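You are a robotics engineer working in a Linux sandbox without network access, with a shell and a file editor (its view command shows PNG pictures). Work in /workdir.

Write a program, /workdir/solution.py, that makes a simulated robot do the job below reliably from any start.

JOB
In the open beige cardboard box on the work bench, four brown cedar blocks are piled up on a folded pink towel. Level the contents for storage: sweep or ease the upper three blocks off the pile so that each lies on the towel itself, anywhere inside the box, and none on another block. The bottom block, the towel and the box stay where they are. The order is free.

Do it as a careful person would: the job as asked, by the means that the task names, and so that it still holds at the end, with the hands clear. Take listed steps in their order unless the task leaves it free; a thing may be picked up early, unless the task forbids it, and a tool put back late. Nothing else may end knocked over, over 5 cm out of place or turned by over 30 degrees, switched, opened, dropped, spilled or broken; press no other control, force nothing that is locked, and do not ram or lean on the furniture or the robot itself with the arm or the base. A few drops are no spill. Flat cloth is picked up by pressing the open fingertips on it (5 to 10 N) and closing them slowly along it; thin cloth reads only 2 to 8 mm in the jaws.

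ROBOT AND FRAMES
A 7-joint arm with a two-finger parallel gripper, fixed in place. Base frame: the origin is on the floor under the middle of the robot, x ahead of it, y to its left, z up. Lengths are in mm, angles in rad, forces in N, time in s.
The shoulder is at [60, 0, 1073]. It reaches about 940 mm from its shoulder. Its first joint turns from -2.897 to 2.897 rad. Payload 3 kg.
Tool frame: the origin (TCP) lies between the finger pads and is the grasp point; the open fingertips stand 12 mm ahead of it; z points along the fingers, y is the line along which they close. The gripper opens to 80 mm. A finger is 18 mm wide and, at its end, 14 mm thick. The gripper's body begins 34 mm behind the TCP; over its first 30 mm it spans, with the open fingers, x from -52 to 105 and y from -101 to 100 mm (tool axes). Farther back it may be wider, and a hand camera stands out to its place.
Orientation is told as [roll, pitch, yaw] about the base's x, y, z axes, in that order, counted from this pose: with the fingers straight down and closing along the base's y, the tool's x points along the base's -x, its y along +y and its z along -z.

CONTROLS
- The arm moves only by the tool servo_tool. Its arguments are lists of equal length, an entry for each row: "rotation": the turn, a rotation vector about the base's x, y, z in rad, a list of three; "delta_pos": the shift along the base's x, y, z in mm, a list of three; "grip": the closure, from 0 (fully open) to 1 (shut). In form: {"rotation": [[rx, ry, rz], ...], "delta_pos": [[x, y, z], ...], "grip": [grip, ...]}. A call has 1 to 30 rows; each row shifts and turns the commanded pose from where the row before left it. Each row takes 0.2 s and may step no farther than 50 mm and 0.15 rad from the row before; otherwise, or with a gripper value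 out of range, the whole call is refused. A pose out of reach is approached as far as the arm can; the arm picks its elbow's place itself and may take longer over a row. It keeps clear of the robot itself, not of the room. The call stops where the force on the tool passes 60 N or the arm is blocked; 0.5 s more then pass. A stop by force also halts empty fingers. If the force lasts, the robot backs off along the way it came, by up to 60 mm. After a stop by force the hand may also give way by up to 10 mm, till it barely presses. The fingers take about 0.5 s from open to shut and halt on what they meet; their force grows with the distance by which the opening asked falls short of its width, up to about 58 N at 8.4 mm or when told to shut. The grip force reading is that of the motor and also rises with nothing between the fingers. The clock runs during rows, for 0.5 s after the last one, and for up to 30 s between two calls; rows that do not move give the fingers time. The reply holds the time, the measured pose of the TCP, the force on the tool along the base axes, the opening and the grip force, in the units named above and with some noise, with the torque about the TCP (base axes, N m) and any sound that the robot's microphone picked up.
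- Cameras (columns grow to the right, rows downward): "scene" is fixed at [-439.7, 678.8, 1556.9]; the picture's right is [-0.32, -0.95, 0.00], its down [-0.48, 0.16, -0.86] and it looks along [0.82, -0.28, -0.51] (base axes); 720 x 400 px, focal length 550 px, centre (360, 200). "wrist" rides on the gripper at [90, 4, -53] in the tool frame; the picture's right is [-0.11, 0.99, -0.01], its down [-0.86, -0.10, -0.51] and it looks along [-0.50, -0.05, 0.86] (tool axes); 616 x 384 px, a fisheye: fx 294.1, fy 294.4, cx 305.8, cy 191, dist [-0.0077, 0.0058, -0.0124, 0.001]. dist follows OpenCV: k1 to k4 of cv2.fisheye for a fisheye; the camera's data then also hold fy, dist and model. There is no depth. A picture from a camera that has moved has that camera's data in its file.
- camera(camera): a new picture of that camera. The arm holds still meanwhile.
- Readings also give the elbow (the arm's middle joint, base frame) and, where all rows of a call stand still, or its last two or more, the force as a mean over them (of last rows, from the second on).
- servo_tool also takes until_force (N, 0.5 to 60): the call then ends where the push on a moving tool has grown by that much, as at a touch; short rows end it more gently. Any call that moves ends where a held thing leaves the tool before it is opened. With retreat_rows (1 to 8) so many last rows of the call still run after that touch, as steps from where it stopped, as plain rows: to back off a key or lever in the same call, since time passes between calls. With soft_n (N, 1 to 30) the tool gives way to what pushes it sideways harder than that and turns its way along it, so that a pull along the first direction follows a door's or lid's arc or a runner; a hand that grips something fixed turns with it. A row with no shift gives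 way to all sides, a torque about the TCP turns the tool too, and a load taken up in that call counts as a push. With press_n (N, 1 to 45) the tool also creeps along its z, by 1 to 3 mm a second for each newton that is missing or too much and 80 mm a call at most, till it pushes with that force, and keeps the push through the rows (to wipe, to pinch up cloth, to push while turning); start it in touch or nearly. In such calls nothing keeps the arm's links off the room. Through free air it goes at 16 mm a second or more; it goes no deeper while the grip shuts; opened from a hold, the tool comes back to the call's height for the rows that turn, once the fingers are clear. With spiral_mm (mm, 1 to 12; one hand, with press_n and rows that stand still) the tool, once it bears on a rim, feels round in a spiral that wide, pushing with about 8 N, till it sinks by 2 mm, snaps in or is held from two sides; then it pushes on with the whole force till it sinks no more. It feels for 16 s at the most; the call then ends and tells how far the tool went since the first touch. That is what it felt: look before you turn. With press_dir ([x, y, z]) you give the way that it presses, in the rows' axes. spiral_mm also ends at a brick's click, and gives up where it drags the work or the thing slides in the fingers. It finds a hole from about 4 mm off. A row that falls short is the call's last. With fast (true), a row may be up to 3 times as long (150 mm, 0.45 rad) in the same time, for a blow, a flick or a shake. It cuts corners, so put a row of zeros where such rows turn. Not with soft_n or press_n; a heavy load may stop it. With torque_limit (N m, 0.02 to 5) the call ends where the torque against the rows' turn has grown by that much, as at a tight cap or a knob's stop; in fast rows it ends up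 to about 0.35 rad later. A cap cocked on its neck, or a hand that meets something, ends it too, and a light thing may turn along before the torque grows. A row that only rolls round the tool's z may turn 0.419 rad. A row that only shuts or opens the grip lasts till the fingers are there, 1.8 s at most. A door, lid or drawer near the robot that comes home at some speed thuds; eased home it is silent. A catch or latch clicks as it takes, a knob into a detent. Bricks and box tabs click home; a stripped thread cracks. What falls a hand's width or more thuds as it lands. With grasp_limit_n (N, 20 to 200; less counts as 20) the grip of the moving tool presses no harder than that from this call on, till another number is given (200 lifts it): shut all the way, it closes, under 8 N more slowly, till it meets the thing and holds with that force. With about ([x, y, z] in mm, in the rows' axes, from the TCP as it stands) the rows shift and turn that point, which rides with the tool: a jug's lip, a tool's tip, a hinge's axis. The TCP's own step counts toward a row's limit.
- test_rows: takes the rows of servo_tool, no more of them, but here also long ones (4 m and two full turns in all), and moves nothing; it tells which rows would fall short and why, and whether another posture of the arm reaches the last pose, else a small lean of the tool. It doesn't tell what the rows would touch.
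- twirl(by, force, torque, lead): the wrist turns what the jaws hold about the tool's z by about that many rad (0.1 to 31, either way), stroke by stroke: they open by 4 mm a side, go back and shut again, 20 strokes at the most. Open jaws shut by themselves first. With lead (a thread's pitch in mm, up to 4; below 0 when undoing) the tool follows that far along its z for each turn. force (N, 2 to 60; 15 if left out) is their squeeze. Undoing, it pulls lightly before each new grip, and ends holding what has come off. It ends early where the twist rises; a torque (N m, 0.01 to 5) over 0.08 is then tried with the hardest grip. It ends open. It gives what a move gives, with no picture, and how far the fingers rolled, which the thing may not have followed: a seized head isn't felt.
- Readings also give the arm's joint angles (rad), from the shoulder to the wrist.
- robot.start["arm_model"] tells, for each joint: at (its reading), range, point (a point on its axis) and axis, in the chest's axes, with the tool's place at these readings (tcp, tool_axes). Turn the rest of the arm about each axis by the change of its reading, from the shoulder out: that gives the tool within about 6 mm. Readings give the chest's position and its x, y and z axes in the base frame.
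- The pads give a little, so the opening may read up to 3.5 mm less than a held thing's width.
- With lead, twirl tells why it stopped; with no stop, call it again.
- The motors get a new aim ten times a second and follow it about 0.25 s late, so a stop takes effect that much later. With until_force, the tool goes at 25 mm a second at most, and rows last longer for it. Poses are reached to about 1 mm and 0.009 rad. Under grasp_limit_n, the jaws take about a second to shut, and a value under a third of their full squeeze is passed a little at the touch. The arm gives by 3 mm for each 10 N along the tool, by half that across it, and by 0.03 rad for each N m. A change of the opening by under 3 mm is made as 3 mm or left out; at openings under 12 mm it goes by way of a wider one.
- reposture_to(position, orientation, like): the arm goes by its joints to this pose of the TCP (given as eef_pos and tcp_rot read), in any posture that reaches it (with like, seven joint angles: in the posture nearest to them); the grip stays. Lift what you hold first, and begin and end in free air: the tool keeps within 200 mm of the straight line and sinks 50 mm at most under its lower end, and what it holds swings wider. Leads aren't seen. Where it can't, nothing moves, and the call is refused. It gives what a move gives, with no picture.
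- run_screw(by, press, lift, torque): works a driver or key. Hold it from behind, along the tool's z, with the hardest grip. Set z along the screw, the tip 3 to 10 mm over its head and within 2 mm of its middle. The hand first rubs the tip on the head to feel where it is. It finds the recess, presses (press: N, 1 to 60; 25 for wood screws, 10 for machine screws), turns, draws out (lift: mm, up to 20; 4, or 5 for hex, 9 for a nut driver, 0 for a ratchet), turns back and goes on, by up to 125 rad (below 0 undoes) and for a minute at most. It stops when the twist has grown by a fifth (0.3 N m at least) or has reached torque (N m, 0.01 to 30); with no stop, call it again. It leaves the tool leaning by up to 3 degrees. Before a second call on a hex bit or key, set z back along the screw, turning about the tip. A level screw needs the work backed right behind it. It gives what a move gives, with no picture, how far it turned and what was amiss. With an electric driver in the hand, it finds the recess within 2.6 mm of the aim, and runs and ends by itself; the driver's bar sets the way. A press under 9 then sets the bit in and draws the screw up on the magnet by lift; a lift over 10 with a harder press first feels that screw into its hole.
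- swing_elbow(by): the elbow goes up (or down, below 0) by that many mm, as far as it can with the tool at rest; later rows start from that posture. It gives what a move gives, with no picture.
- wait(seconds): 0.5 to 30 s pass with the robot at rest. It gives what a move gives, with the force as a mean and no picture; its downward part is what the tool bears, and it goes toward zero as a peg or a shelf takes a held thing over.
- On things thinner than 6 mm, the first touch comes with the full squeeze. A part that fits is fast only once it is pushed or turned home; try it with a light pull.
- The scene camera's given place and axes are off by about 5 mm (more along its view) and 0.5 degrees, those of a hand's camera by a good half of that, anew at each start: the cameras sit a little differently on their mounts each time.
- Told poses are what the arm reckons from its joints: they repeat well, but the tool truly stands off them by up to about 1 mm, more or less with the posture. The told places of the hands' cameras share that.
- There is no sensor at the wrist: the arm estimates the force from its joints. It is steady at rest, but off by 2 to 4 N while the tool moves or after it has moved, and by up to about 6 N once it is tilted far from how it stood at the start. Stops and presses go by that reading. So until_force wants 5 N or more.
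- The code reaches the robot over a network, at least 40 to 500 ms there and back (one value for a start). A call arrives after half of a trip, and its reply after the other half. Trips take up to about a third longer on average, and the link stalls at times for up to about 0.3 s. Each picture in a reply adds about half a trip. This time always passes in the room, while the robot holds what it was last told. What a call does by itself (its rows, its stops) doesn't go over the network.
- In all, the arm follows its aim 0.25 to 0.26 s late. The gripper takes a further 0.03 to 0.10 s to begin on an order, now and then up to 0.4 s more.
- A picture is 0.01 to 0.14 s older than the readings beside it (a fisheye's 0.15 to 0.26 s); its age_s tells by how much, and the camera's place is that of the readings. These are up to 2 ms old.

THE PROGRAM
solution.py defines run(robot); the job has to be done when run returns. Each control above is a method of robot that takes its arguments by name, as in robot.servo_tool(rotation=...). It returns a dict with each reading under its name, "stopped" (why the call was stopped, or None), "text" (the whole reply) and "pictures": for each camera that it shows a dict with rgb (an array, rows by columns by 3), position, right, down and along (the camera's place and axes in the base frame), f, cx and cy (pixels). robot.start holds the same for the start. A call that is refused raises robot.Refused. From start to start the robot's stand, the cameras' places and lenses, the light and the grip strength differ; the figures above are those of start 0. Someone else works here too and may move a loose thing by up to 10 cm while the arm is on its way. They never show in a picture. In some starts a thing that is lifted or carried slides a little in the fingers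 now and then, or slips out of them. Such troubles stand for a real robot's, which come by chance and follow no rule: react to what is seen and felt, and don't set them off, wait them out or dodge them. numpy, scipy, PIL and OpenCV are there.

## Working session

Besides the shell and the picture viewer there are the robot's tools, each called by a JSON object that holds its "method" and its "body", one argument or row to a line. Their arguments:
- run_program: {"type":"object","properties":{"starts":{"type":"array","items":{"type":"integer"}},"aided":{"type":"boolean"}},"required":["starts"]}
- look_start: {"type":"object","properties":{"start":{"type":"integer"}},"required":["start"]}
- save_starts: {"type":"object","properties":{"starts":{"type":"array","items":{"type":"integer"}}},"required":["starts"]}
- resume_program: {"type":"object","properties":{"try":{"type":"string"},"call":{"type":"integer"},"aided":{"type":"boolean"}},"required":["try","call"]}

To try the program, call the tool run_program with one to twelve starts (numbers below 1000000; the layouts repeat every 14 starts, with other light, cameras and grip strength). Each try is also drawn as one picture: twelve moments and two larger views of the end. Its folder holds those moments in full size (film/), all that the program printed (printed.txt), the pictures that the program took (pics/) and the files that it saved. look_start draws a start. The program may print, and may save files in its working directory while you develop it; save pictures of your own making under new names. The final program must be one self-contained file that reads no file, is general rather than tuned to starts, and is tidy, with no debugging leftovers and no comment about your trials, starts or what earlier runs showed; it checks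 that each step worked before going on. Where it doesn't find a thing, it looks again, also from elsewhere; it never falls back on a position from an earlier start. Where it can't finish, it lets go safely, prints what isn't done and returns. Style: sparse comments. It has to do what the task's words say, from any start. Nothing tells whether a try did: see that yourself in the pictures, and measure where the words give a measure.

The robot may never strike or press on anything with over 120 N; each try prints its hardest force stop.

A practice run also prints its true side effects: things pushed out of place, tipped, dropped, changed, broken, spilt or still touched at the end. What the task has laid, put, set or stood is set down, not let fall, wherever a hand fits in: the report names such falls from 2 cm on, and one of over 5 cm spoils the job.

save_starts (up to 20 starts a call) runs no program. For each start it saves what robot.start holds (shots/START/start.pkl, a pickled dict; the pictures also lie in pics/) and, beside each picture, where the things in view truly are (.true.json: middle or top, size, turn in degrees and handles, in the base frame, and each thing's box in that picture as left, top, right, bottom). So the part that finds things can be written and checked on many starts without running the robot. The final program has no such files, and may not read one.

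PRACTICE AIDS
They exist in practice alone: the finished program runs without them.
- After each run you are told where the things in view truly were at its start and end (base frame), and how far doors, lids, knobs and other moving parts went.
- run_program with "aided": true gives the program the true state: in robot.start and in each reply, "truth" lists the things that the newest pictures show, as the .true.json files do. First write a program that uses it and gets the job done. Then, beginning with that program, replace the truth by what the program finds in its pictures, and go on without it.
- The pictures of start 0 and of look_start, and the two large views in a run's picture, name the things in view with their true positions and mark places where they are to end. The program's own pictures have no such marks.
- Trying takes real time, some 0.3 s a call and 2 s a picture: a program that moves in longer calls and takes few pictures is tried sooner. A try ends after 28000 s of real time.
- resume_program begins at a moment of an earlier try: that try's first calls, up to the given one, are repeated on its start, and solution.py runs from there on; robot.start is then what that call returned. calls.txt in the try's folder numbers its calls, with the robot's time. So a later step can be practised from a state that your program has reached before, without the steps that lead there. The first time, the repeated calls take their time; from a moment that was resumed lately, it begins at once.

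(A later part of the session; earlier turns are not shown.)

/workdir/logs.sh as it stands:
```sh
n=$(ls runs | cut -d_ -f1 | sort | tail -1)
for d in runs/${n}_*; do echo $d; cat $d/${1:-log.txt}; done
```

{"method": "run_program", "body": {
  "starts": [300,301,302,303,304,305,306,307,308,309,310,311]
}}

```text
start 300: the program ran to its end; ended at 155 s after 113 calls; force stops 0; side effects: none; picture: runs/025_start300/film.png
truly, at the start (base frame, mm): cedar block middle [477.0, 522.0, 965.0], turned -79.0 degrees; folded hand towel middle [477.0, 522.0, 871.0]; cedar block middle [477.0, 522.0, 946.0], turned -79.0 degrees; cedar block middle [477.0, 522.0, 926.0], turned -79.0 degrees
truly, at the end (base frame, mm): cedar block middle [389.0, 516.0, 909.0], turned -81.0 degrees; folded hand towel middle [477.0, 522.0, 871.0]; cedar block middle [562.0, 538.0, 909.0], turned -78.0 degrees; cedar block middle [470.0, 581.0, 908.0], turned -80.0 degrees; cedar block middle [477.0, 523.0, 909.0], turned -79.0 degrees; keepsake box middle [477.0, 522.0, 899.0], turned -79.0 degrees; spare bobbin middle [402.0, 782.0, 847.0], turned -18.0 degrees; sewing machine start key middle [636.0, 832.0, 1032.0], slid to -0.0 (shut 0.0, open 2.0); presser foot lever middle [589.0, 866.0, 1041.0], turned to 48.0 degrees (shut 0.0, open 50.0); handkerchief middle [221.0, 717.0, 840.0], its own corners [[139.0, 638.0, 840.0], [301.0, 635.0, 840.0], [303.0, 796.0, 840.0], [142.0, 799.0, 840.0]], 100% lying open; spare bobbin middle [324.0, 793.0, 847.0], turned -64.0 degrees; thread spool middle [468.0, 834.0, 868.0], turned 6.0 degrees; thread spool middle [408.0, 840.0, 868.0], turned 38.0 degrees; sewing machine needle bar middle [642.0, 853.0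, 1012.0], slid to 0.0 (shut 0.0, open 26.0); sewing machine presser bar middle [644.0, 878.0, 966.0], slid to 12.9 (shut 0.0, open 13.0)
truly, parts that move: sewing machine start key slides from 0 (shut) to 2 (open) mm: -0 at the start, -0 to -0 on the way, -0 at the end; presser foot lever turns from 0 (shut) to 50 (open) degrees: 48 at the start, 48 to 48 on the way, 48 at the end; sewing machine needle bar slides from 0 (shut) to 26 (open) mm: 0 at the start, 0 to 0 on the way, 0 at the end; sewing machine presser foot slides from 0 (shut) to 5 (open) mm: -0 at the start, -0 to -0 on the way, -0 at the end; sewing machine presser bar slides from 0 (shut) to 13 (open) mm: 12.9 at the start, 12.9 to 12.9 on the way, 12.9 at the end
3 block(s) still on the pile, 0 off it but not flat: sweep
2 block(s) still on the pile, 1 off it but not flat: sweep
1 block(s) still on the pile, 2 off it but not flat: sweep
0 block(s) still on the pile, 2 off it but not flat: tip
0 block(s) still on the pile, 1 off it but not flat: tip
Done: all four blocks lie flat on the towel.

start 301: the program ran to its end; ended at 203 s after 129 calls; force stops 0; side effects: none; picture: runs/025_start301/film.png
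truly, at the start (base frame, mm): cedar block middle [500.0, 445.0, 1012.0], turned -96.0 degrees; folded hand towel middle [500.0, 445.0, 909.0]; cedar block middle [500.0, 445.0, 990.0], turned -96.0 degrees; cedar block middle [500.0, 445.0, 968.0], turned -96.0 degrees; cedar block middle [500.0, 445.0, 946.0], turned -96.0 degrees; keepsake box middle [500.0, 445.0, 938.0], turned -96.0 degrees; food packet middle [151.0, 502.0, 964.0], turned 24.0 degrees
truly, at the end (base frame, mm): cedar block middle [444.0, 481.0, 948.0], turned -91.0 degrees; folded hand towel middle [500.0, 445.0, 909.0]; cedar block middle [402.0, 417.0, 947.0], turned -96.0 degrees; cedar block middle [505.0, 511.0, 945.0], turned -96.0 degrees; cedar block middle [500.0, 446.0, 948.0], turned -95.0 degrees; keepsake box middle [500.0, 445.0, 938.0], turned -96.0 degrees; spare bobbin middle [440.0, 655.0, 886.0], turned 12.0 degrees; food packet middle [151.0, 502.0, 964.0], turned 24.0 degrees; thread spool middle [541.0, 725.0, 909.0], turned 7.0 degrees; spare bobbin middle [425.0, 733.0, 886.0], turned -37.0 degrees; sewing machine start key middle [699.0, 747.0, 1068.0], slid to -0.0 (shut 0.0, open 2.0); handkerchief middle [280.0, 672.0, 879.0], its own corners [[192.0, 602.0, 879.0], [351.0, 584.0, 879.0], [369.0, 743.0, 879.0], [210.0, 760.0, 879.0]], 100% lying open; presser foot lever middle [656.0, 785.0, 1077.0], turned to 48.0 degrees (shut 0.0, open 50.0); thread spool middle [379.0, 771.0, 909.0], turned -59.0 degrees; sewing machine needle bar middle [707.0, 767.0, 1049.0], slid to 0.0 (shut 0.0, open 26.0); thread spool middle [433.0, 825.0, 909.0], turned 23.0 degrees
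truly, parts that move: presser foot lever turns from 0 (shut) to 50 (open) degrees: 48 at the start, 48 to 48 on the way, 48 at the end; sewing machine start key slides from 0 (shut) to 2 (open) mm: -0 at the start, -0 to -0 on the way, -0 at the end; sewing machine needle bar slides from 0 (shut) to 26 (open) mm: 0 at the start, 0 to 0 on the way, 0 at the end; sewing machine presser bar slides from 0 (shut) to 13 (open) mm: 12.8 at the start, 12.8 to 12.8 on the way, 12.8 at the end; sewing machine presser foot slides from 0 (shut) to 5 (open) mm: -0 at the start, -0 to -0 on the way, -0 at the end; bobbin winder start key slides from 0 (shut) to 2 (open) mm: -0 at the start, -0 to -0 on the way, -0 at the end
3 block(s) still on the pile, 0 off it but not flat: sweep
1 block(s) still on the pile, 2 off it but not flat: sweep
0 block(s) still on the pile, 2 off it but not flat: slide
0 block(s) still on the pile, 2 off it but not flat: slide
0 block(s) still on the pile, 2 off it but not flat: tip
0 block(s) still on the pile, 1 off it but not flat: tip
Done: all four blocks lie flat on the towel.

start 302: the program ran to its end; ended at 161 s after 113 calls; force stops 0; side effects: none; picture: runs/025_start302/film.png
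truly, at the start (base frame, mm): cedar block middle [432.0, 491.0, 934.0], turned -98.0 degrees; folded hand towel middle [432.0, 491.0, 839.0]; cedar block middle [432.0, 491.0, 914.0], turned -98.0 degrees; cedar block middle [432.0, 491.0, 895.0], turned -98.0 degrees; cedar block middle [432.0, 491.0, 875.0], turned -98.0 degrees; keepsake box middle [432.0, 491.0, 867.0], turned -98.0 degrees
truly, at the end (base frame, mm): cedar block middle [357.0, 503.0, 877.0], turned -99.0 degrees; folded hand towel middle [432.0, 491.0, 839.0]; cedar block middle [510.0, 481.0, 877.0], turned -98.0 degrees; cedar block middle [437.0, 548.0, 876.0], turned -97.0 degrees; cedar block middle [432.0, 492.0, 876.0], turned -97.0 degrees; keepsake box middle [432.0, 491.0, 867.0], turned -98.0 degrees; spare bobbin middle [405.0, 683.0, 816.0], turned -51.0 degrees; spare bobbin middle [349.0, 714.0, 816.0], turned 37.0 degrees; sewing machine start key middle [584.0, 793.0, 994.0], slid to -0.0 (shut 0.0, open 2.0); presser foot lever middle [538.0, 825.0, 1003.0], turned to 48.0 degrees (shut 0.0, open 50.0); thread spool middle [364.0, 783.0, 837.0], turned 21.0 degrees; handkerchief middle [187.0, 675.0, 810.0], its own corners [[109.0, 597.0, 810.0], [265.0, 597.0, 810.0], [265.0, 753.0, 810.0], [109.0, 752.0, 810.0]], 100% lying open; sewing machine needle bar middle [590.0, 813.0, 975.0], slid to 0.0 (shut 0.0, open 25.0); thread spool middle [400.0, 842.0, 837.0], turned -32.0 degrees; sewing machine presser bar middle [591.0, 837.0, 931.0], slid to 12.5 (shut 0.0, open 13.0); thread spool middle [231.0, 818.0, 837.0], turned -46.0 degrees
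truly, parts that move: sewing machine start key slides from 0 (shut) to 2 (open) mm: -0 at the start, -0 to -0 on the way, -0 at the end; presser foot lever turns from 0 (shut) to 50 (open) degrees: 48 at the start, 48 to 48 on the way, 48 at the end; sewing machine needle bar slides from 0 (shut) to 25 (open) mm: 0 at the start, 0 to 0 on the way, 0 at the end; sewing machine presser bar slides from 0 (shut) to 13 (open) mm: 12.5 at the start, 12.5 to 12.5 on the way, 12.5 at the end; sewing machine presser foot slides from 0 (shut) to 5 (open) mm: -0 at the start, -0 to -0 on the way, -0 at the end
3 block(s) still on the pile, 0 off it but not flat: sweep
2 block(s) still on the pile, 1 off it but not flat: sweep
1 block(s) still on the pile, 2 off it but not flat: sweep
0 block(s) still on the pile, 2 off it but not flat: tip
0 block(s) still on the pile, 1 off it but not flat: tip
Done: all four blocks lie flat on the towel.

start 303: the program ran to its end; ended at 134 s after 97 calls; force stops 0; side effects: none; picture: runs/025_start303/film.png
truly, at the start (base frame, mm): cedar block middle [569.0, 476.0, 843.0], turned -93.0 degrees; folded hand towel middle [569.0, 476.0, 756.0]; cedar block middle [569.0, 476.0, 825.0], turned -93.0 degrees; cedar block middle [569.0, 476.0, 807.0], turned -93.0 degrees
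truly, at the end (base frame, mm): cedar block middle [520.0, 476.0, 790.0], turned -92.0 degrees; folded hand towel middle [569.0, 476.0, 755.0]; cedar block middle [550.0, 531.0, 789.0], turned -94.0 degrees; cedar block middle [567.0, 422.0, 789.0], turned -92.0 degrees; cedar block middle [568.0, 476.0, 790.0], turned -94.0 degrees; keepsake box middle [569.0, 476.0, 781.0], turned -93.0 degrees; spare bobbin middle [517.0, 709.0, 733.0], turned 33.0 degrees; spare bobbin middle [574.0, 710.0, 733.0], turned 4.0 degrees; sewing machine start key middle [731.0, 754.0, 899.0], slid to -0.0 (shut 0.0, open 2.0); succulent middle [243.0, 494.0, 777.0], turned 74.0 degrees; presser foot lever middle [692.0, 788.0, 907.0], turned to 48.0 degrees (shut 0.0, open 50.0); handkerchief middle [353.0, 687.0, 728.0], its own corners [[274.0, 623.0, 728.0], [417.0, 607.0, 728.0], [433.0, 750.0, 728.0], [290.0, 766.0, 728.0]], 100% lying open; sewing machine needle bar middle [738.0, 772.0, 881.0], slid to 0.0 (shut 0.0, open 23.0); thread spool middle [603.0, 769.0, 752.0], turned 16.0 degrees; sewing machine presser bar middle [742.0, 794.0, 840.0], slid to 11.5 (shut 0.0, open 12.0); thread spool middle [516.0, 822.0, 752.0], turned 35.0 degrees
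truly, parts that move: sewing machine start key slides from 0 (shut) to 2 (open) mm: -0 at the start, -0 to -0 on the way, -0 at the end; presser foot lever turns from 0 (shut) to 50 (open) degrees: 48 at the start, 48 to 48 on the way, 48 at the end; sewing machine needle bar slides from 0 (shut) to 23 (open) mm: 0 at the start, 0 to 0 on the way, 0 at the end; sewing machine presser foot slides from 0 (shut) to 5 (open) mm: -0 at the start, -0 to -0 on the way, -0 at the end; sewing machine presser bar slides from 0 (shut) to 12 (open) mm: 11.5 at the start, 11.5 to 11.5 on the way, 11.5 at the end
3 block(s) still on the pile, 0 off it but not flat: sweep
1 block(s) still on the pile, 2 off it but not flat: slide
1 block(s) still on the pile, 1 off it but not flat: tip
1 block(s) still on the pile, 0 off it but not flat: sweep
Done: all four blocks lie flat on the towel.

start 304: the program ran to its end; ended at 200 s after 125 calls; force stops 0; side effects: none; picture: runs/025_start304/film.png
truly, at the start (base frame, mm): cedar block middle [432.0, 538.0, 788.0], turned -80.0 degrees; folded hand towel middle [432.0, 538.0, 711.0]; cedar block middle [432.0, 538.0, 773.0], turned -80.0 degrees; cedar block middle [432.0, 538.0, 758.0], turned -80.0 degrees; cedar block middle [432.0, 538.0, 743.0], turned -80.0 degrees; keepsake box middle [432.0, 538.0, 736.0], turned -80.0 degrees
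truly, at the end (base frame, mm): cedar block middle [364.0, 526.0, 744.0], turned -80.0 degrees; folded hand towel middle [432.0, 538.0, 711.0]; cedar block middle [504.0, 552.0, 744.0], turned -79.0 degrees; cedar block middle [428.0, 588.0, 743.0], turned -81.0 degrees; cedar block middle [432.0, 538.0, 744.0], turned -80.0 degrees; keepsake box middle [432.0, 538.0, 736.0], turned -80.0 degrees; spare bobbin middle [358.0, 678.0, 690.0], turned 25.0 degrees; spare bobbin middle [325.0, 737.0, 690.0], turned -62.0 degrees; sewing machine start key middle [538.0, 825.0, 851.0], slid to -0.0 (shut 0.0, open 2.0); presser foot lever middle [494.0, 850.0, 858.0], turned to 48.0 degrees (shut 0.0, open 50.0); thread spool middle [423.0, 791.0, 707.0], turned 27.0 degrees; handkerchief middle [193.0, 684.0, 685.0], its own corners [[130.0, 608.0, 685.0], [269.0, 621.0, 685.0], [255.0, 761.0, 685.0], [116.0, 747.0, 685.0]], 100% lying open; sewing machine needle bar middle [541.0, 843.0, 834.0], slid to 0.0 (shut 0.0, open 22.0); thread spool middle [233.0, 780.0, 707.0], turned 1.0 degrees; thread spool middle [330.0, 821.0, 707.0], turned 48.0 degrees; sewing machine presser bar middle [541.0, 865.0, 793.0], slid to 11.2 (shut 0.0, open 12.0)
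truly, parts that move: presser foot lever turns from 0 (shut) to 50 (open) degrees: 48 at the start, 48 to 48 on the way, 48 at the end; sewing machine start key slides from 0 (shut) to 2 (open) mm: -0 at the start, -0 to -0 on the way, -0 at the end; sewing machine needle bar slides from 0 (shut) to 22 (open) mm: 0 at the start, 0 to 0 on the way, 0 at the end; sewing machine presser bar slides from 0 (shut) to 12 (open) mm: 11.2 at the start, 11.2 to 11.2 on the way, 11.2 at the end; sewing machine presser foot slides from 0 (shut) to 5 (open) mm: -0 at the start, -0 to -0 on the way, -0 at the end
3 block(s) still on the pile, 0 off it but not flat: sweep
2 block(s) still on the pile, 1 off it but not flat: sweep
1 block(s) still on the pile, 2 off it but not flat: sweep
The blocks seem to have been moved.
1 block(s) still on the pile, 2 off it but not flat: sweep
0 block(s) still on the pile, 2 off it but not flat: tip
0 block(s) still on the pile, 1 off it but not flat: tip
Done: all four blocks lie flat on the towel.

start 305: the program ran to its end; ended at 160 s after 113 calls; force stops 0; side effects: none; picture: runs/025_start305/film.png
truly, at the start (base frame, mm): cedar block middle [420.0, 522.0, 973.0], turned -81.0 degrees; folded hand towel middle [420.0, 522.0, 880.0]; cedar block middle [420.0, 522.0, 954.0], turned -81.0 degrees; cedar block middle [420.0, 522.0, 935.0], turned -81.0 degrees; cedar block middle [420.0, 522.0, 916.0], turned -81.0 degrees; keepsake box middle [420.0, 522.0, 908.0], turned -81.0 degrees
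truly, at the end (base frame, mm): cedar block middle [491.0, 531.0, 918.0], turned -81.0 degrees; folded hand towel middle [420.0, 522.0, 880.0]; cedar block middle [343.0, 511.0, 918.0], turned -84.0 degrees; cedar block middle [408.0, 576.0, 917.0], turned -81.0 degrees; cedar block middle [420.0, 523.0, 917.0], turned -82.0 degrees; keepsake box middle [420.0, 522.0, 908.0], turned -81.0 degrees; spare bobbin middle [354.0, 739.0, 857.0], turned 12.0 degrees; handkerchief middle [178.0, 714.0, 851.0], its own corners [[104.0, 633.0, 851.0], [259.0, 639.0, 851.0], [252.0, 795.0, 851.0], [97.0, 788.0, 851.0]], 100% lying open; spare bobbin middle [282.0, 792.0, 857.0], turned -42.0 degrees; sewing machine start key middle [570.0, 849.0, 1035.0], slid to -0.0 (shut 0.0, open 2.0); presser foot lever middle [522.0, 879.0, 1044.0], turned to 48.0 degrees (shut 0.0, open 50.0); sewing machine needle bar middle [574.0, 869.0, 1016.0], slid to 0.0 (shut 0.0, open 25.0); thread spool middle [273.0, 859.0, 879.0], turned 41.0 degrees; thread spool middle [374.0, 884.0, 879.0], turned 22.0 degrees
truly, parts that move: presser foot lever turns from 0 (shut) to 50 (open) degrees: 48 at the start, 48 to 48 on the way, 48 at the end; sewing machine start key slides from 0 (shut) to 2 (open) mm: -0 at the start, -0 to -0 on the way, -0 at the end; sewing machine needle bar slides from 0 (shut) to 25 (open) mm: 0 at the start, 0 to 0 on the way, 0 at the end; sewing machine presser foot slides from 0 (shut) to 5 (open) mm: -0 at the start, -0 to -0 on the way, -0 at the end; bobbin winder start key slides from 0 (shut) to 2 (open) mm: -0 at the start, -0 to -0 on the way, -0 at the end; sewing machine presser bar slides from 0 (shut) to 13 (open) mm: 12.5 at the start, 12.5 to 12.5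 on the way, 12.5 at the end
3 block(s) still on the pile, 0 off it but not flat: sweep
2 block(s) still on the pile, 1 off it but not flat: sweep
1 block(s) still on the pile, 2 off it but not flat: sweep
0 block(s) still on the pile, 2 off it but not flat: tip
0 block(s) still on the pile, 1 off it but not flat: tip
Done: all four blocks lie flat on the towel.

start 306: the program ran to its end; ended at 195 s after 113 calls; force stops 0; side effects: none; picture: runs/025_start306/film.png
truly, at the start (base frame, mm): cedar block middle [530.0, 471.0, 812.0], turned -101.0 degrees; folded hand towel middle [530.0, 471.0, 728.0]; cedar block middle [530.0, 471.0, 795.0], turned -101.0 degrees; cedar block middle [530.0, 471.0, 778.0], turned -102.0 degrees; food packet middle [181.0, 430.0, 769.0], turned -9.0 degrees; baby pillowcase middle [30.0, 775.0, 713.0], its own corners [[-150.0, 657.0, 713.0], [166.0, 633.0, 713.0], [200.0, 877.0, 713.0], [-116.0, 901.0, 714.0]], 100% lying open; ironing pad middle [28.0, 775.0, 707.0], turned -4.0 degrees; handkerchief middle [314.0, 660.0, 702.0], its own corners [[239.0, 596.0, 702.0], [379.0, 585.0, 702.0], [389.0, 725.0, 702.0], [249.0, 735.0, 702.0]], 100% lying open
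truly, at the end (base frame, mm): cedar block middle [456.0, 490.0, 762.0], turned -102.0 degrees; folded hand towel middle [530.0, 471.0, 728.0]; cedar block middle [611.0, 449.0, 762.0], turned -102.0 degrees; cedar block middle [541.0, 524.0, 761.0], turned -102.0 degrees; cedar block middle [531.0, 471.0, 762.0], turned -101.0 degrees; keepsake box middle [530.0, 471.0, 753.0], turned -101.0 degrees; spare bobbin middle [400.0, 632.0, 707.0], turned 1.0 degrees; spare bobbin middle [522.0, 691.0, 707.0], turned -32.0 degrees; sewing machine start key middle [679.0, 740.0, 868.0], slid to -0.0 (shut 0.0, open 2.0); presser foot lever middle [639.0, 772.0, 875.0], turned to 48.0 degrees (shut 0.0, open 50.0); thread spool middle [427.0, 739.0, 725.0], turned -55.0 degrees; food packet middle [181.0, 430.0, 769.0], turned -9.0 degrees; handkerchief middle [314.0, 660.0, 702.0], its own corners [[239.0, 596.0, 702.0], [379.0, 585.0, 702.0], [389.0, 725.0, 702.0], [249.0, 735.0, 702.0]], 100% lying open; sewing machine needle bar middle [685.0, 757.0, 851.0], slid to 0.0 (shut 0.0, open 22.0); thread spool middle [545.0, 771.0, 725.0], turned -5.0 degrees; sewing machine presser bar middle [688.0, 779.0, 810.0], slid to 11.2 (shut 0.0, open 12.0)
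truly, parts that move: sewing machine start key slides from 0 (shut) to 2 (open) mm: -0 at the start, -0 to -0 on the way, -0 at the end; presser foot lever turns from 0 (shut) to 50 (open) degrees: 48 at the start, 48 to 48 on the way, 48 at the end; sewing machine needle bar slides from 0 (shut) to 22 (open) mm: 0 at the start, 0 to 0 on the way, 0 at the end; sewing machine presser foot slides from 0 (shut) to 5 (open) mm: -0 at the start, -0 to -0 on the way, -0 at the end; sewing machine presser bar slides from 0 (shut) to 12 (open) mm: 11.2 at the start, 11.2 to 11.2 on the way, 11.2 at the end
3 block(s) still on the pile, 0 off it but not flat: sweep
2 block(s) still on the pile, 1 off it but not flat: sweep
1 block(s) still on the pile, 2 off it but not flat: sweep
0 block(s) still on the pile, 2 off it but not flat: tip
0 block(s) still on the pile, 1 off it but not flat: tip
Done: all four blocks lie flat on the towel.

start 307: the program ran to its end; ended at 153 s after 113 calls; force stops 0; side effects: none; picture: runs/025_start307/film.png
truly, at the start (base frame, mm): cedar block middle [523.0, 487.0, 955.0], turned -105.0 degrees; folded hand towel middle [523.0, 487.0, 861.0]; cedar block middle [523.0, 487.0, 936.0], turned -105.0 degrees; cedar block middle [523.0, 487.0, 916.0], turned -105.0 degrees; soap dispenser pump middle [165.0, 492.0, 998.0], slid to -0.0 (shut 0.0, open 14.0); soap dispenser middle [174.0, 487.0, 903.0], turned -28.0 degrees; handkerchief middle [286.0, 698.0, 831.0], its own corners [[202.0, 625.0, 831.0], [359.0, 614.0, 831.0], [371.0, 771.0, 831.0], [213.0, 783.0, 831.0]], 100% lying open
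truly, at the end (base frame, mm): cedar block middle [442.0, 511.0, 899.0], turned -106.0 degrees; folded hand towel middle [523.0, 487.0, 861.0]; cedar block middle [611.0, 463.0, 899.0], turned -106.0 degrees; cedar block middle [543.0, 544.0, 897.0], turned -105.0 degrees; cedar block middle [524.0, 488.0, 898.0], turned -105.0 degrees; keepsake box middle [523.0, 487.0, 889.0], turned -105.0 degrees; spare bobbin middle [426.0, 691.0, 837.0], turned -29.0 degrees; soap dispenser pump middle [165.0, 492.0, 998.0], slid to -0.0 (shut 0.0, open 14.0); thread spool middle [467.0, 766.0, 858.0], turned -53.0 degrees; sewing machine start key middle [697.0, 789.0, 1018.0], slid to -0.0 (shut 0.0, open 2.0); presser foot lever middle [653.0, 825.0, 1027.0], turned to 48.0 degrees (shut 0.0, open 50.0); soap dispenser middle [174.0, 487.0, 903.0], turned -28.0 degrees; handkerchief middle [286.0, 698.0, 831.0], its own corners [[202.0, 625.0, 831.0], [359.0, 614.0, 831.0], [371.0, 771.0, 831.0], [213.0, 783.0, 831.0]], 100% lying open; sewing machine needle bar middle [704.0, 809.0, 999.0], slid to 0.0 (shut 0.0, open 25.0); thread spool middle [509.0, 845.0, 858.0], turned 27.0 degrees; sewing machine presser bar middle [708.0, 833.0, 954.0], slid to 12.6 (shut 0.0, open 13.0)
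truly, parts that move: soap dispenser pump slides from 0 (shut) to 14 (open) mm: -0 at the start, -0 to -0 on the way, -0 at the end; sewing machine start key slides from 0 (shut) to 2 (open) mm: -0 at the start, -0 to -0 on the way, -0 at the end; presser foot lever turns from 0 (shut) to 50 (open) degrees: 48 at the start, 48 to 48 on the way, 48 at the end; sewing machine needle bar slides from 0 (shut) to 25 (open) mm: 0 at the start, 0 to 0 on the way, 0 at the end; sewing machine presser foot slides from 0 (shut) to 5 (open) mm: -0 at the start, -0 to -0 on the way, -0 at the end; sewing machine presser bar slides from 0 (shut) to 13 (open) mm: 12.6 at the start, 12.6 to 12.6 on the way, 12.6 at the end; bobbin winder start key slides from 0 (shut) to 2 (open) mm: -0 at the start, -0 to -0 on the way, -0 at the end
3 block(s) still on the pile, 0 off it but not flat: sweep
2 block(s) still on the pile, 1 off it but not flat: sweep
1 block(s) still on the pile, 2 off it but not flat: sweep
0 block(s) still on the pile, 2 off it but not flat: tip
0 block(s) still on the pile, 1 off it but not flat: tip
Done: all four blocks lie flat on the towel.

start 308: the program ran to its end; ended at 193 s after 123 calls; force stops 0; side effects: none; picture: runs/025_start308/film.png
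truly, at the start (base frame, mm): cedar block middle [474.0, 496.0, 968.0], turned -100.0 degrees; folded hand towel middle [474.0, 496.0, 871.0]; cedar block middle [474.0, 496.0, 947.0], turned -100.0 degrees; cedar block middle [474.0, 496.0, 927.0], turned -100.0 degrees; cedar block middle [474.0, 496.0, 907.0], turned -100.0 degrees; keepsake box middle [474.0, 496.0, 899.0], turned -100.0 degrees; spare bobbin middle [365.0, 702.0, 846.0], turned 33.0 degrees; handkerchief middle [251.0, 720.0, 840.0], its own corners [[163.0, 647.0, 840.0], [323.0, 632.0, 840.0], [339.0, 792.0, 840.0], [179.0, 807.0, 840.0]], 100% lying open; spare bobbin middle [406.0, 777.0, 846.0], turned -50.0 degrees; thread spool middle [488.0, 775.0, 868.0], turned -25.0 degrees; thread spool middle [343.0, 820.0, 868.0], turned -41.0 degrees
truly, at the end (base frame, mm): cedar block middle [528.0, 542.0, 907.0], turned -102.0 degrees; folded hand towel middle [474.0, 496.0, 871.0]; cedar block middle [561.0, 478.0, 909.0], turned -100.0 degrees; cedar block middle [485.0, 556.0, 907.0], turned -102.0 degrees; cedar block middle [475.0, 497.0, 909.0], turned -101.0 degrees; keepsake box middle [474.0, 496.0, 899.0], turned -100.0 degrees; spare bobbin middle [365.0, 702.0, 846.0], turned 33.0 degrees; thread spool middle [488.0, 775.0, 868.0], turned -25.0 degrees; spare bobbin middle [406.0, 777.0, 846.0], turned -50.0 degrees; handkerchief middle [251.0, 720.0, 840.0], its own corners [[163.0, 647.0, 840.0], [323.0, 632.0, 840.0], [339.0, 792.0, 840.0], [179.0, 807.0, 840.0]], 100% lying open; sewing machine start key middle [672.0, 800.0, 1031.0], slid to -0.0 (shut 0.0, open 2.0); presser foot lever middle [628.0, 838.0, 1040.0], turned to 48.0 degrees (shut 0.0, open 50.0);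 thread spool middle [343.0, 820.0, 868.0], turned -41.0 degrees; sewing machine needle bar middle [679.0, 821.0, 1011.0], slid to 0.0 (shut 0.0, open 26.0); thread spool middle [407.0, 866.0, 868.0], turned 32.0 degrees
truly, parts that move: sewing machine start key slides from 0 (shut) to 2 (open) mm: -0 at the start, -0 to -0 on the way, -0 at the end; presser foot lever turns from 0 (shut) to 50 (open) degrees: 48 at the start, 48 to 48 on the way, 48 at the end; sewing machine needle bar slides from 0 (shut) to 26 (open) mm: 0 at the start, 0 to 0 on the way, 0 at the end; sewing machine presser foot slides from 0 (shut) to 5 (open) mm: -0 at the start, -0 to -0 on the way, -0 at the end; sewing machine presser bar slides from 0 (shut) to 13 (open) mm: 12.9 at the start, 12.9 to 12.9 on the way, 12.9 at the end
3 block(s) still on the pile, 0 off it but not flat: sweep
1 block(s) still on the pile, 2 off it but not flat: sweep
0 block(s) still on the pile, 2 off it but not flat: slide
0 block(s) still on the pile, 2 off it but not flat: tip
0 block(s) still on the pile, 1 off it but not flat: tip
Done: all four blocks lie flat on the towel.

start 309: the program ran to its end; ended at 185 s after 129 calls; force stops 0; side effects: none; picture: runs/025_start309/film.png
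truly, at the start (base frame, mm): cedar block middle [447.0, 440.0, 846.0], turned -97.0 degrees; folded hand towel middle [447.0, 440.0, 765.0]; cedar block middle [447.0, 441.0, 830.0], turned -97.0 degrees; cedar block middle [447.0, 440.0, 814.0], turned -98.0 degrees; cedar block middle [447.0, 440.0, 798.0], turned -98.0 degrees; keepsake box middle [447.0, 440.0, 790.0], turned -98.0 degrees; spare bobbin middle [346.0, 631.0, 743.0], turned -59.0 degrees; spare bobbin middle [402.0, 628.0, 743.0], turned -26.0 degrees; handkerchief middle [236.0, 641.0, 738.0], its own corners [[160.0, 574.0, 738.0], [303.0, 565.0, 738.0], [313.0, 708.0, 738.0], [170.0, 717.0, 738.0]], 100% lying open; thread spool middle [351.0, 706.0, 763.0], turned -49.0 degrees; thread spool middle [450.0, 707.0, 763.0], turned 17.0 degrees; thread spool middle [327.0, 751.0, 763.0], turned -17.0 degrees; presser foot lever middle [568.0, 757.0, 916.0], turned to 48.0 degrees (shut 0.0, open 50.0); sewing machine start key middle [609.0, 724.0, 908.0], slid to -0.0 (shut 0.0, open 2.0)
truly, at the end (base frame, mm): cedar block middle [404.0, 409.0, 799.0], turned -98.0 degrees; folded hand towel middle [447.0, 440.0, 765.0]; cedar block middle [378.0, 481.0, 799.0], turned -94.0 degrees; cedar block middle [452.0, 496.0, 798.0], turned -97.0 degrees; cedar block middle [447.0, 441.0, 799.0], turned -97.0 degrees; keepsake box middle [447.0, 440.0, 790.0], turned -98.0 degrees; spare bobbin middle [402.0, 628.0, 743.0], turned -26.0 degrees; spare bobbin middle [346.0, 631.0, 743.0], turned -59.0 degrees; thread spool middle [351.0, 706.0, 763.0], turned -49.0 degrees; thread spool middle [450.0, 707.0, 763.0], turned 17.0 degrees; sewing machine start key middle [609.0, 724.0, 908.0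], slid to -0.0 (shut 0.0, open 2.0); handkerchief middle [236.0, 641.0, 738.0], its own corners [[160.0, 574.0, 738.0], [303.0, 565.0, 738.0], [313.0, 708.0, 738.0], [170.0, 717.0, 738.0]], 100% lying open; presser foot lever middle [568.0, 757.0, 916.0], turned to 48.0 degrees (shut 0.0, open 50.0); sewing machine needle bar middle [615.0, 743.0, 890.0], slid to 0.0 (shut 0.0, open 23.0); thread spool middle [327.0, 751.0, 763.0], turned -17.0 degrees; sewing machine presser bar middle [618.0, 764.0, 849.0], slid to 11.5 (shut 0.0, open 12.0)
truly, parts that move: presser foot lever turns from 0 (shut) to 50 (open) degrees: 48 at the start, 48 to 48 on the way, 48 at the end; sewing machine start key slides from 0 (shut) to 2 (open) mm: -0 at the start, -0 to -0 on the way, -0 at the end; sewing machine needle bar slides from 0 (shut) to 23 (open) mm: 0 at the start, 0 to 0 on the way, 0 at the end; sewing machine presser foot slides from 0 (shut) to 5 (open) mm: -0 at the start, -0 to -0 on the way, -0 at the end; sewing machine presser bar slides from 0 (shut) to 12 (open) mm: 11.5 at the start, 11.5 to 11.5 on the way, 11.5 at the end
3 block(s) still on the pile, 0 off it but not flat: sweep
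1 block(s) still on the pile, 2 off it but not flat: sweep
0 block(s) still on the pile, 2 off it but not flat: slide
0 block(s) still on the pile, 2 off it but not flat: slide
0 block(s) still on the pile, 2 off it but not flat: tip
0 block(s) still on the pile, 1 off it but not flat: tip
Done: all four blocks lie flat on the towel.

start 310: the program ran to its end; ended at 155 s after 114 calls; force stops 0; side effects: none; picture: runs/025_start310/film.png
truly, at the start (base frame, mm): cedar block middle [382.0, 571.0, 848.0], turned -83.0 degrees; folded hand towel middle [382.0, 571.0, 767.0]; cedar block middle [382.0, 571.0, 832.0], turned -83.0 degrees; cedar block middle [382.0, 571.0, 816.0], turned -83.0 degrees; cedar block middle [382.0, 571.0, 799.0], turned -83.0 degrees; keepsake box middle [382.0, 571.0, 792.0], turned -83.0 degrees; food packet middle [44.0, 553.0, 811.0], turned 107.0 degrees; spare bobbin middle [257.0, 721.0, 745.0], turned 9.0 degrees
truly, at the end (base frame, mm): cedar block middle [303.0, 563.0, 801.0], turned -84.0 degrees; folded hand towel middle [382.0, 571.0, 767.0]; cedar block middle [460.0, 578.0, 801.0], turned -83.0 degrees; cedar block middle [378.0, 622.0, 800.0], turned -85.0 degrees; cedar block middle [382.0, 571.0, 801.0], turned -84.0 degrees; keepsake box middle [382.0, 571.0, 792.0], turned -83.0 degrees; spare bobbin middle [257.0, 721.0, 745.0], turned 9.0 degrees; spare bobbin middle [281.0, 772.0, 745.0], turned 1.0 degrees; food packet middle [44.0, 553.0, 811.0], turned 107.0 degrees; handkerchief middle [151.0, 723.0, 740.0], its own corners [[86.0, 646.0, 740.0], [229.0, 659.0, 740.0], [216.0, 801.0, 740.0], [73.0, 788.0, 740.0]], 100% lying open; sewing machine start key middle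 [506.0, 865.0, 909.0], slid to -0.0 (shut 0.0, open 2.0); presser foot lever middle [461.0, 890.0, 917.0], turned to 48.0 degrees (shut 0.0, open 50.0); sewing machine needle bar middle [509.0, 884.0, 892.0], slid to 0.0 (shut 0.0, open 23.0); thread spool middle [328.0, 878.0, 764.0], turned 47.0 degrees; thread spool middle [273.0, 879.0, 764.0], turned 22.0 degrees; thread spool middle [189.0, 859.0, 764.0], turned -1.0 degrees
truly, parts that move: presser foot lever turns from 0 (shut) to 50 (open) degrees: 48 at the start, 48 to 48 on the way, 48 at the end; sewing machine start key slides from 0 (shut) to 2 (open) mm: -0 at the start, -0 to -0 on the way, -0 at the end; sewing machine needle bar slides from 0 (shut) to 23 (open) mm: 0 at the start, 0 to 0 on the way, 0 at the end; sewing machine presser foot slides from 0 (shut) to 5 (open) mm: -0 at the start, -0 to -0 on the way, -0 at the end; sewing machine presser bar slides from 0 (shut) to 12 (open) mm: 11.5 at the start, 11.5 to 11.5 on the way, 11.5 at the end
3 block(s) still on the pile, 0 off it but not flat: sweep
2 block(s) still on the pile, 1 off it but not flat: sweep
1 block(s) still on the pile, 2 off it but not flat: sweep
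0 block(s) still on the pile, 2 off it but not flat: tip
0 block(s) still on the pile, 1 off it but not flat: tip
Done: all four blocks lie flat on the towel.

start 311: the program ran to its end; ended at 166 s after 113 calls; force stops 0; side effects: none; picture: runs/025_start311/film.png
truly, at the start (base frame, mm): cedar block middle [427.0, 525.0, 982.0], turned -91.0 degrees; folded hand towel middle [427.0, 525.0, 887.0]; cedar block middle [427.0, 525.0, 962.0], turned -91.0 degrees; cedar block middle [427.0, 525.0, 943.0], turned -91.0 degrees; cedar block middle [427.0, 525.0, 923.0], turned -91.0 degrees; keepsake box middle [427.0, 525.0, 915.0], turned -91.0 degrees
truly, at the end (base frame, mm): cedar block middle [343.0, 527.0, 925.0], turned -89.0 degrees; folded hand towel middle [427.0, 525.0, 887.0]; cedar block middle [510.0, 520.0, 925.0], turned -93.0 degrees; cedar block middle [429.0, 583.0, 924.0], turned -90.0 degrees; cedar block middle [427.0, 526.0, 924.0], turned -91.0 degrees; keepsake box middle [427.0, 525.0, 915.0], turned -91.0 degrees; spare bobbin middle [324.0, 711.0, 864.0], turned -34.0 degrees; spare bobbin middle [378.0, 744.0, 864.0], turned 29.0 degrees; food tin middle [94.0, 501.0, 905.0], turned 137.0 degrees; thread spool middle [429.0, 802.0, 887.0], turned -33.0 degrees; sewing machine start key middle [608.0, 823.0, 1041.0], slid to -0.0 (shut 0.0, open 2.0); handkerchief middle [208.0, 731.0, 858.0], its own corners [[126.0, 659.0, 858.0], [280.0, 649.0, 858.0], [289.0, 803.0, 858.0], [135.0, 813.0, 858.0]], 100% lying open; presser foot lever middle [564.0, 858.0, 1049.0], turned to 48.0 degrees (shut 0.0, open 50.0); sewing machine needle bar middle [615.0, 843.0, 1022.0], slid to 0.0 (shut 0.0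, open 25.0); thread spool middle [280.0, 840.0, 887.0], turned -43.0 degrees; thread spool middle [357.0, 885.0, 887.0], turned 40.0 degrees
truly, parts that move: sewing machine start key slides from 0 (shut) to 2 (open) mm: -0 at the start, -0 to -0 on the way, -0 at the end; presser foot lever turns from 0 (shut) to 50 (open) degrees: 48 at the start, 48 to 48 on the way, 48 at the end; sewing machine needle bar slides from 0 (shut) to 25 (open) mm: 0 at the start, 0 to 0 on the way, 0 at the end; sewing machine presser foot slides from 0 (shut) to 5 (open) mm: -0 at the start, -0 to -0 on the way, -0 at the end; sewing machine presser bar slides from 0 (shut) to 13 (open) mm: 12.3 at the start, 12.3 to 12.3 on the way, 12.3 at the end
3 block(s) still on the pile, 0 off it but not flat: sweep
2 block(s) still on the pile, 1 off it but not flat: sweep
1 block(s) still on the pile, 2 off it but not flat: sweep
0 block(s) still on the pile, 2 off it but not flat: tip
0 block(s) still on the pile, 1 off it but not flat: tip
Done: all four blocks lie flat on the towel.
```

```bash
cd /workdir && bash logs.sh | sed 's/ T $//' | grep -v '^ n4' | cut -c1-140
```

```text
runs/025_start300
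base [477.  522.3 906.8] [53.6 37.6 18.8] err [-2.   1.8 -3.3] towel [238. 180.   0.]
   sweep -169deg c1.2 -> (-51,1,0 t0) n3 (-1,1,37 t1)(-51,11,8 t83)
   sweep 11deg c1.2 -> (51,1,0 t0) n2 (3,2,17 t1)(53,-0,7 t84)(-51,11,7 t84)
   sweep 100deg c2.4 -> (4,61,0 t0) n1 (-2,3,-1 t1)(3,62,-2 t5)(53,0,7 t84)(-51,11,7 t85)
   tip -173deg c1.1 -> (-85,13,-1 t0) n1 (-1,2,-1 t1)(-89,11,0 t4)(4,61,-1 t3)(53,-1,8 t84)
   tip 11deg c1.3 -> (87,-0,-1 t0) n1 (-2,2,-1 t1)(-90,11,-0 t4)(3,62,-2 t2)(86,-1,-1 t3)
runs/025_start301
base [500.6 444.9 948.7] [56.4 40.  21. ] err [2.  2.  2.1] towel [235. 177.   0.]
   sweep 175deg c1.2 -> (-53,-1,0 t0) n2 (-1,1,19 t3)(-62,-6,5 t89)(-89,-5,6 t87)
   sweep 84deg c3.5 -> (-2,64,0 t0) n1 (-0,-0,-2 t3)(-61,-5,4 t88)(-2,67,-4 t6)(-86,-5,5 t86)
   slide -94deg c2.5 -> (-60,-40,4 t88) n1 (-1,1,-2 t2)(-61,-41,5 t89)(-3,66,-5 t7)(-89,-6,6 t88)
   slide 90deg c2.8 -> (-93,29,6 t88) n1 (0,0,-3 t5)(-3,66,-5 t7)(-98,26,3 t89)(-60,-37,6 t89)
   tip -1deg c1.4 -> (-64,29,-3 t0) n1 (-1,0,-2 t0)(-60,-38,5 t89)(-60,30,-4 t1)(-2,67,-5 t8)
   tip 174deg c1.9 -> (-95,-38,-2 t0) n1 (-0,1,-2 t1)(-96,-40,-2 t1)(-60,30,-4 t3)(-3,67,-5 t8)
runs/025_start302
base [431.9 491.7 876.4] [48.8 34.8 19.3] err [ 1.5  4.8 -3.2] towel [230. 173.   0.]
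   sweep 172deg c1.2 -> (-50,0,0 t0) n3 (-1,1,36 t0)(-42,2,4 t86)
   sweep -7deg c1.2 -> (50,2,0 t0) n2 (-1,-0,17 t2)(48,1,5 t84)(-42,1,4 t86)
   sweep 83deg c2.1 -> (-1,56,0 t0) n1 (1,2,-4 t3)(48,1,6 t84)(-2,59,-2 t2)(-43,0,3 t88)
   tip 172deg c1.3 -> (-74,0,-4 t0) n1 (1,1,-2 t1)(48,1,6 t86)(-2,57,-2 t5)(-76,1,-2 t6)
   tip -8deg c1.4 -> (80,1,-2 t0) n1 (1,1,-2 t3)(82,1,1 t1)(-2,58,-2 t1)(-76,2,-2 t6)
runs/025_start303
 [short [-5.9 -5.8 -0.8] None {'rest': 2} ]
base [569.2 476.2 787.9] [50.  35.8 18. ] err [-0.2  0.5  1.3] towel [215. 161.   0.]
   sweep 178deg c1.2 -> (-51,-1,0 t0) n2 (-2,1,18 t2)(-80,-3,9 t85)(-35,-0,11 t60)
   slide 87deg c4.6 -> (-35,58,0 t0) n2 (-1,1,18 t2)(-23,56,-0 t5)(-80,-4,10 t86)
   tip -2deg c1.7 -> (-50,-3,0 t0) n2 (-2,1,18 t1)(-23,53,-0 t4)(-48,-1,0 t4)
   sweep -92deg c7.3 -> (0,-58,0 t0) n1 (-1,1,-0 t1)(-23,55,-0 t2)(2,-56,-1 t10)(-49,-1,-0 t0)
runs/025_start304
base [431.8 537.7 742. ] [44.8 31.7 15.3] err [0.6 0.7 4. ] towel [210. 157.   0.]
   sweep -171deg c1.3 -> (-48,0,0 t0) n3 (-1,0,29 t2)(-45,1,8 t87)
   sweep 11deg c1.4 -> (48,1,0 t0) n2 (4,0,15 t1)(48,-0,8 t84)(-44,0,7 t86)
   sweep 98deg c2.5 -> (5,52,0 t0) n2 (4,0,15 t1)(48,-1,9 t87)(-44,-0,8 t84)
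   sweep 99deg c2.4 -> (4,52,0 t0) n1 (-0,0,-1 t1)(5,51,-1 t6)(48,0,8 t84)(-44,-0,6 t86)
   tip -170deg c1.2 -> (-72,-1,-1 t0) n1 (0,1,1 t1)(4,52,-0 t1)(-69,0,1 t1)(47,-1,9 t85)
   tip 11deg c1.4 -> (76,0,1 t0) n1 (0,1,0 t1)(74,1,2 t3)(4,52,-0 t2)(-69,1,0 t2)
runs/025_start305
base [419.7 521.3 916.1] [49.4 34.5 19. ] err [-2.6  0.3 -0.9] towel [231. 174.   0.]
   sweep 9deg c1.2 -> (49,1,0 t0) n3 (1,1,37 t2)(42,-3,7 t84)
   sweep -171deg c1.2 -> (-49,2,0 t0) n2 (-2,-0,19 t1)(42,-2,8 t84)(-48,0,7 t81)
   sweep 99deg c2.1 -> (-2,57,0 t0) n1 (0,2,0 t0)(-4,57,-1 t3)(42,-3,7 t85)(-48,1,7 t84)
   tip 9deg c1.2 -> (74,-3,0 t0) n1 (0,2,1 t3)(-2,58,-1 t1)(75,-1,3 t10)(-48,2,7 t83)
   tip -173deg c1.2 -> (-81,3,1 t0) n1 (0,2,-0 t1)(-3,58,-2 t1)(75,-2,2 t5)(-78,3,0 t6)
runs/025_start306
base [530.3 470.3 761.6] [48.6 33.8 17. ] err [1.9 0.7 2.9] towel [210. 158.   0.]
   sweep 167deg c1.2 -> (-49,1,0 t0) n3 (-12,1,32 t8)(-37,2,8 t61)
   sweep -13deg c1.6 -> (49,0,0 t0) n2 (0,0,17 t1)(56,-4,9 t83)(-45,4,8 t83)
   sweep 78deg c2.9 -> (0,56,0 t0) n1 (1,2,-1 t2)(56,-4,8 t84)(1,56,-2 t3)(-46,3,6 t86)
   tip 168deg c1.2 -> (-76,3,-1 t0) n1 (1,1,-0 t1)(-78,2,-1 t4)(-1,56,-2 t3)(56,-4,8 t84)
   tip -12deg c3.1 -> (87,-4,-0 t0) n1 (1,1,-0 t1)(-78,4,-0 t2)(86,-5,0 t5)(1,56,-2 t5)
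runs/025_start307
 [short [-6.4 -4.6  0.1] None {'rest': 2} ]
base [523.1 487.4 895.6] [52.3 37.1 19.3] err [-0.2  2.7  0.4] towel [234. 177.   0.]
   sweep 164deg c1.2 -> (-51,-0,0 t0) n3 (-2,-0,37 t3)(-49,-1,7 t84)
   sweep -15deg c1.2 -> (51,0,0 t0) n2 (4,-1,19 t0)(-49,-1,7 t85)(60,-0,10 t83)
   sweep 74deg c2.3 -> (5,59,0 t0) n1 (0,1,-1 t1)(2,60,-1 t1)(60,0,9 t84)(-48,-0,8 t87)
   tip 164deg c1.1 -> (-82,-0,-1 t0) n1 (0,1,-1 t1)(5,61,-2 t1)(-87,0,-1 t2)(60,-0,9 t86)
   tip -16deg c2.0 -> (94,0,-1 t0) n1 (0,1,-1 t0)(4,61,-3 t2)(-86,1,-1 t5)(95,1,1 t6)
runs/025_start308
 [short [-3.5 -2.6  0.1] None {'rest': 2} ]
base [474.  496.  906.6] [51.7 36.8 20.3] err [-1.7  1.5  0.4] towel [238. 181.   0.]
   sweep -11deg c1.2 -> (51,0,0 t0) n2 (0,-1,20 t1)(58,-2,8 t87)(77,-2,9 t85)
   sweep 80deg c2.1 -> (-0,59,0 t0) n1 (0,1,-0 t1)(59,-1,9 t88)(-1,61,-1 t4)(76,-1,8 t88)
   slide 80deg c3.7 -> (76,58,8 t88) n1 (0,0,0 t1)(79,56,7 t81)(1,62,-1 t2)(57,-1,9 t84)
   tip -12deg c2.7 -> (91,-2,0 t0) n1 (1,1,1 t2)(90,-2,2 t5)(1,62,-1 t3)(79,55,7 t83)
   tip 169deg c2.2 -> (49,56,1 t0) n1 (0,1,1 t1)(90,-3,2 t2)(46,56,-1 t2)(0,61,-1 t2)
runs/025_start309
base [447.  440.2 799.5] [50.7 35.5 15.7] err [-0.2 -0.1 -0.5] towel [212. 159.   0.]
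   sweep 175deg c1.3 -> (-50,-0,0 t0) n2 (-2,0,13 t2)(-47,-1,7 t89)(-70,-4,7 t78)
   sweep 82deg c4.3 -> (-1,58,0 t0) n1 (-0,1,-1 t1)(-47,-1,8 t90)(-3,56,-3 t4)(-67,-4,7 t90)
   slide 84deg c3.0 -> (-47,34,8 t90) n1 (-0,1,-2 t1)(-2,58,-3 t6)(-46,32,7 t87)(-69,-4,7 t83)
   slide -95deg c2.7 -> (-68,-39,7 t83) n1 (0,0,-2 t2)(-69,-39,6 t86)(-3,55,-3 t4)(-45,33,5 t87)
   tip 177deg c1.2 -> (-76,31,-2 t0) n1 (-0,2,-2 t1)(-75,34,-3 t4)(-4,57,-3 t4)(-69,-39,6 t86)
   tip -8deg c2.6 -> (-40,-39,-2 t0) n1 (-0,1,-2 t1)(-38,-38,-2 t1)(-75,34,-2 t6)(-2,59,-3 t6)
runs/025_start310
base [381.4 571.  798.1] [45.9 32.  16.1] err [ 0.1  0.9 -3. ] towel [214. 161.   0.]
   sweep -174deg c1.2 -> (-48,2,0 t0) n3 (-1,1,32 t0)(-49,2,7 t82)
   sweep 5deg c1.2 -> (49,-1,0 t0) n2 (0,0,16 t2)(-49,2,7 t86)(45,-2,8 t84)
   sweep 95deg c2.3 -> (2,54,0 t0) n1 (0,1,1 t2)(-49,2,8 t87)(2,53,0 t1)(45,-2,9 t87)
   tip -173deg c1.3 -> (-78,2,1 t0) n1 (0,1,0 t2)(46,-1,7 t86)(-81,1,1 t4)(1,53,0 t1)
   tip 7deg c1.4 -> (75,-1,0 t0) n1 (0,1,-0 t2)(-81,2,0 t2)(1,53,-1 t2)(79,-3,0 t1)
runs/025_start311
base [426.6 525.2 921.2] [52.7 37.1 19.8] err [ 2.5 -0.4 -3.1] towel [232. 174.   0.]
   sweep 179deg c1.2 -> (-51,0,0 t0) n3 (-0,1,39 t2)(-52,2,9 t79)
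   sweep -2deg c1.2 -> (51,0,0 t0) n2 (0,-1,20 t2)(51,-3,8 t82)(-53,1,8 t79)
   sweep 90deg c2.4 -> (-0,60,0 t0) n1 (-1,1,2 t2)(50,-2,10 t83)(-0,58,1 t1)(-53,1,10 t87)
   tip -179deg c1.2 -> (-86,0,2 t0) n1 (-1,3,2 t4)(-0,59,0 t1)(-86,-0,2 t4)(50,-2,9 t83)
   tip -4deg c1.3 -> (85,-4,2 t0) n1 (-1,1,1 t1)(1,60,0 t4)(87,-4,2 t1)(-86,0,1 t2)
```

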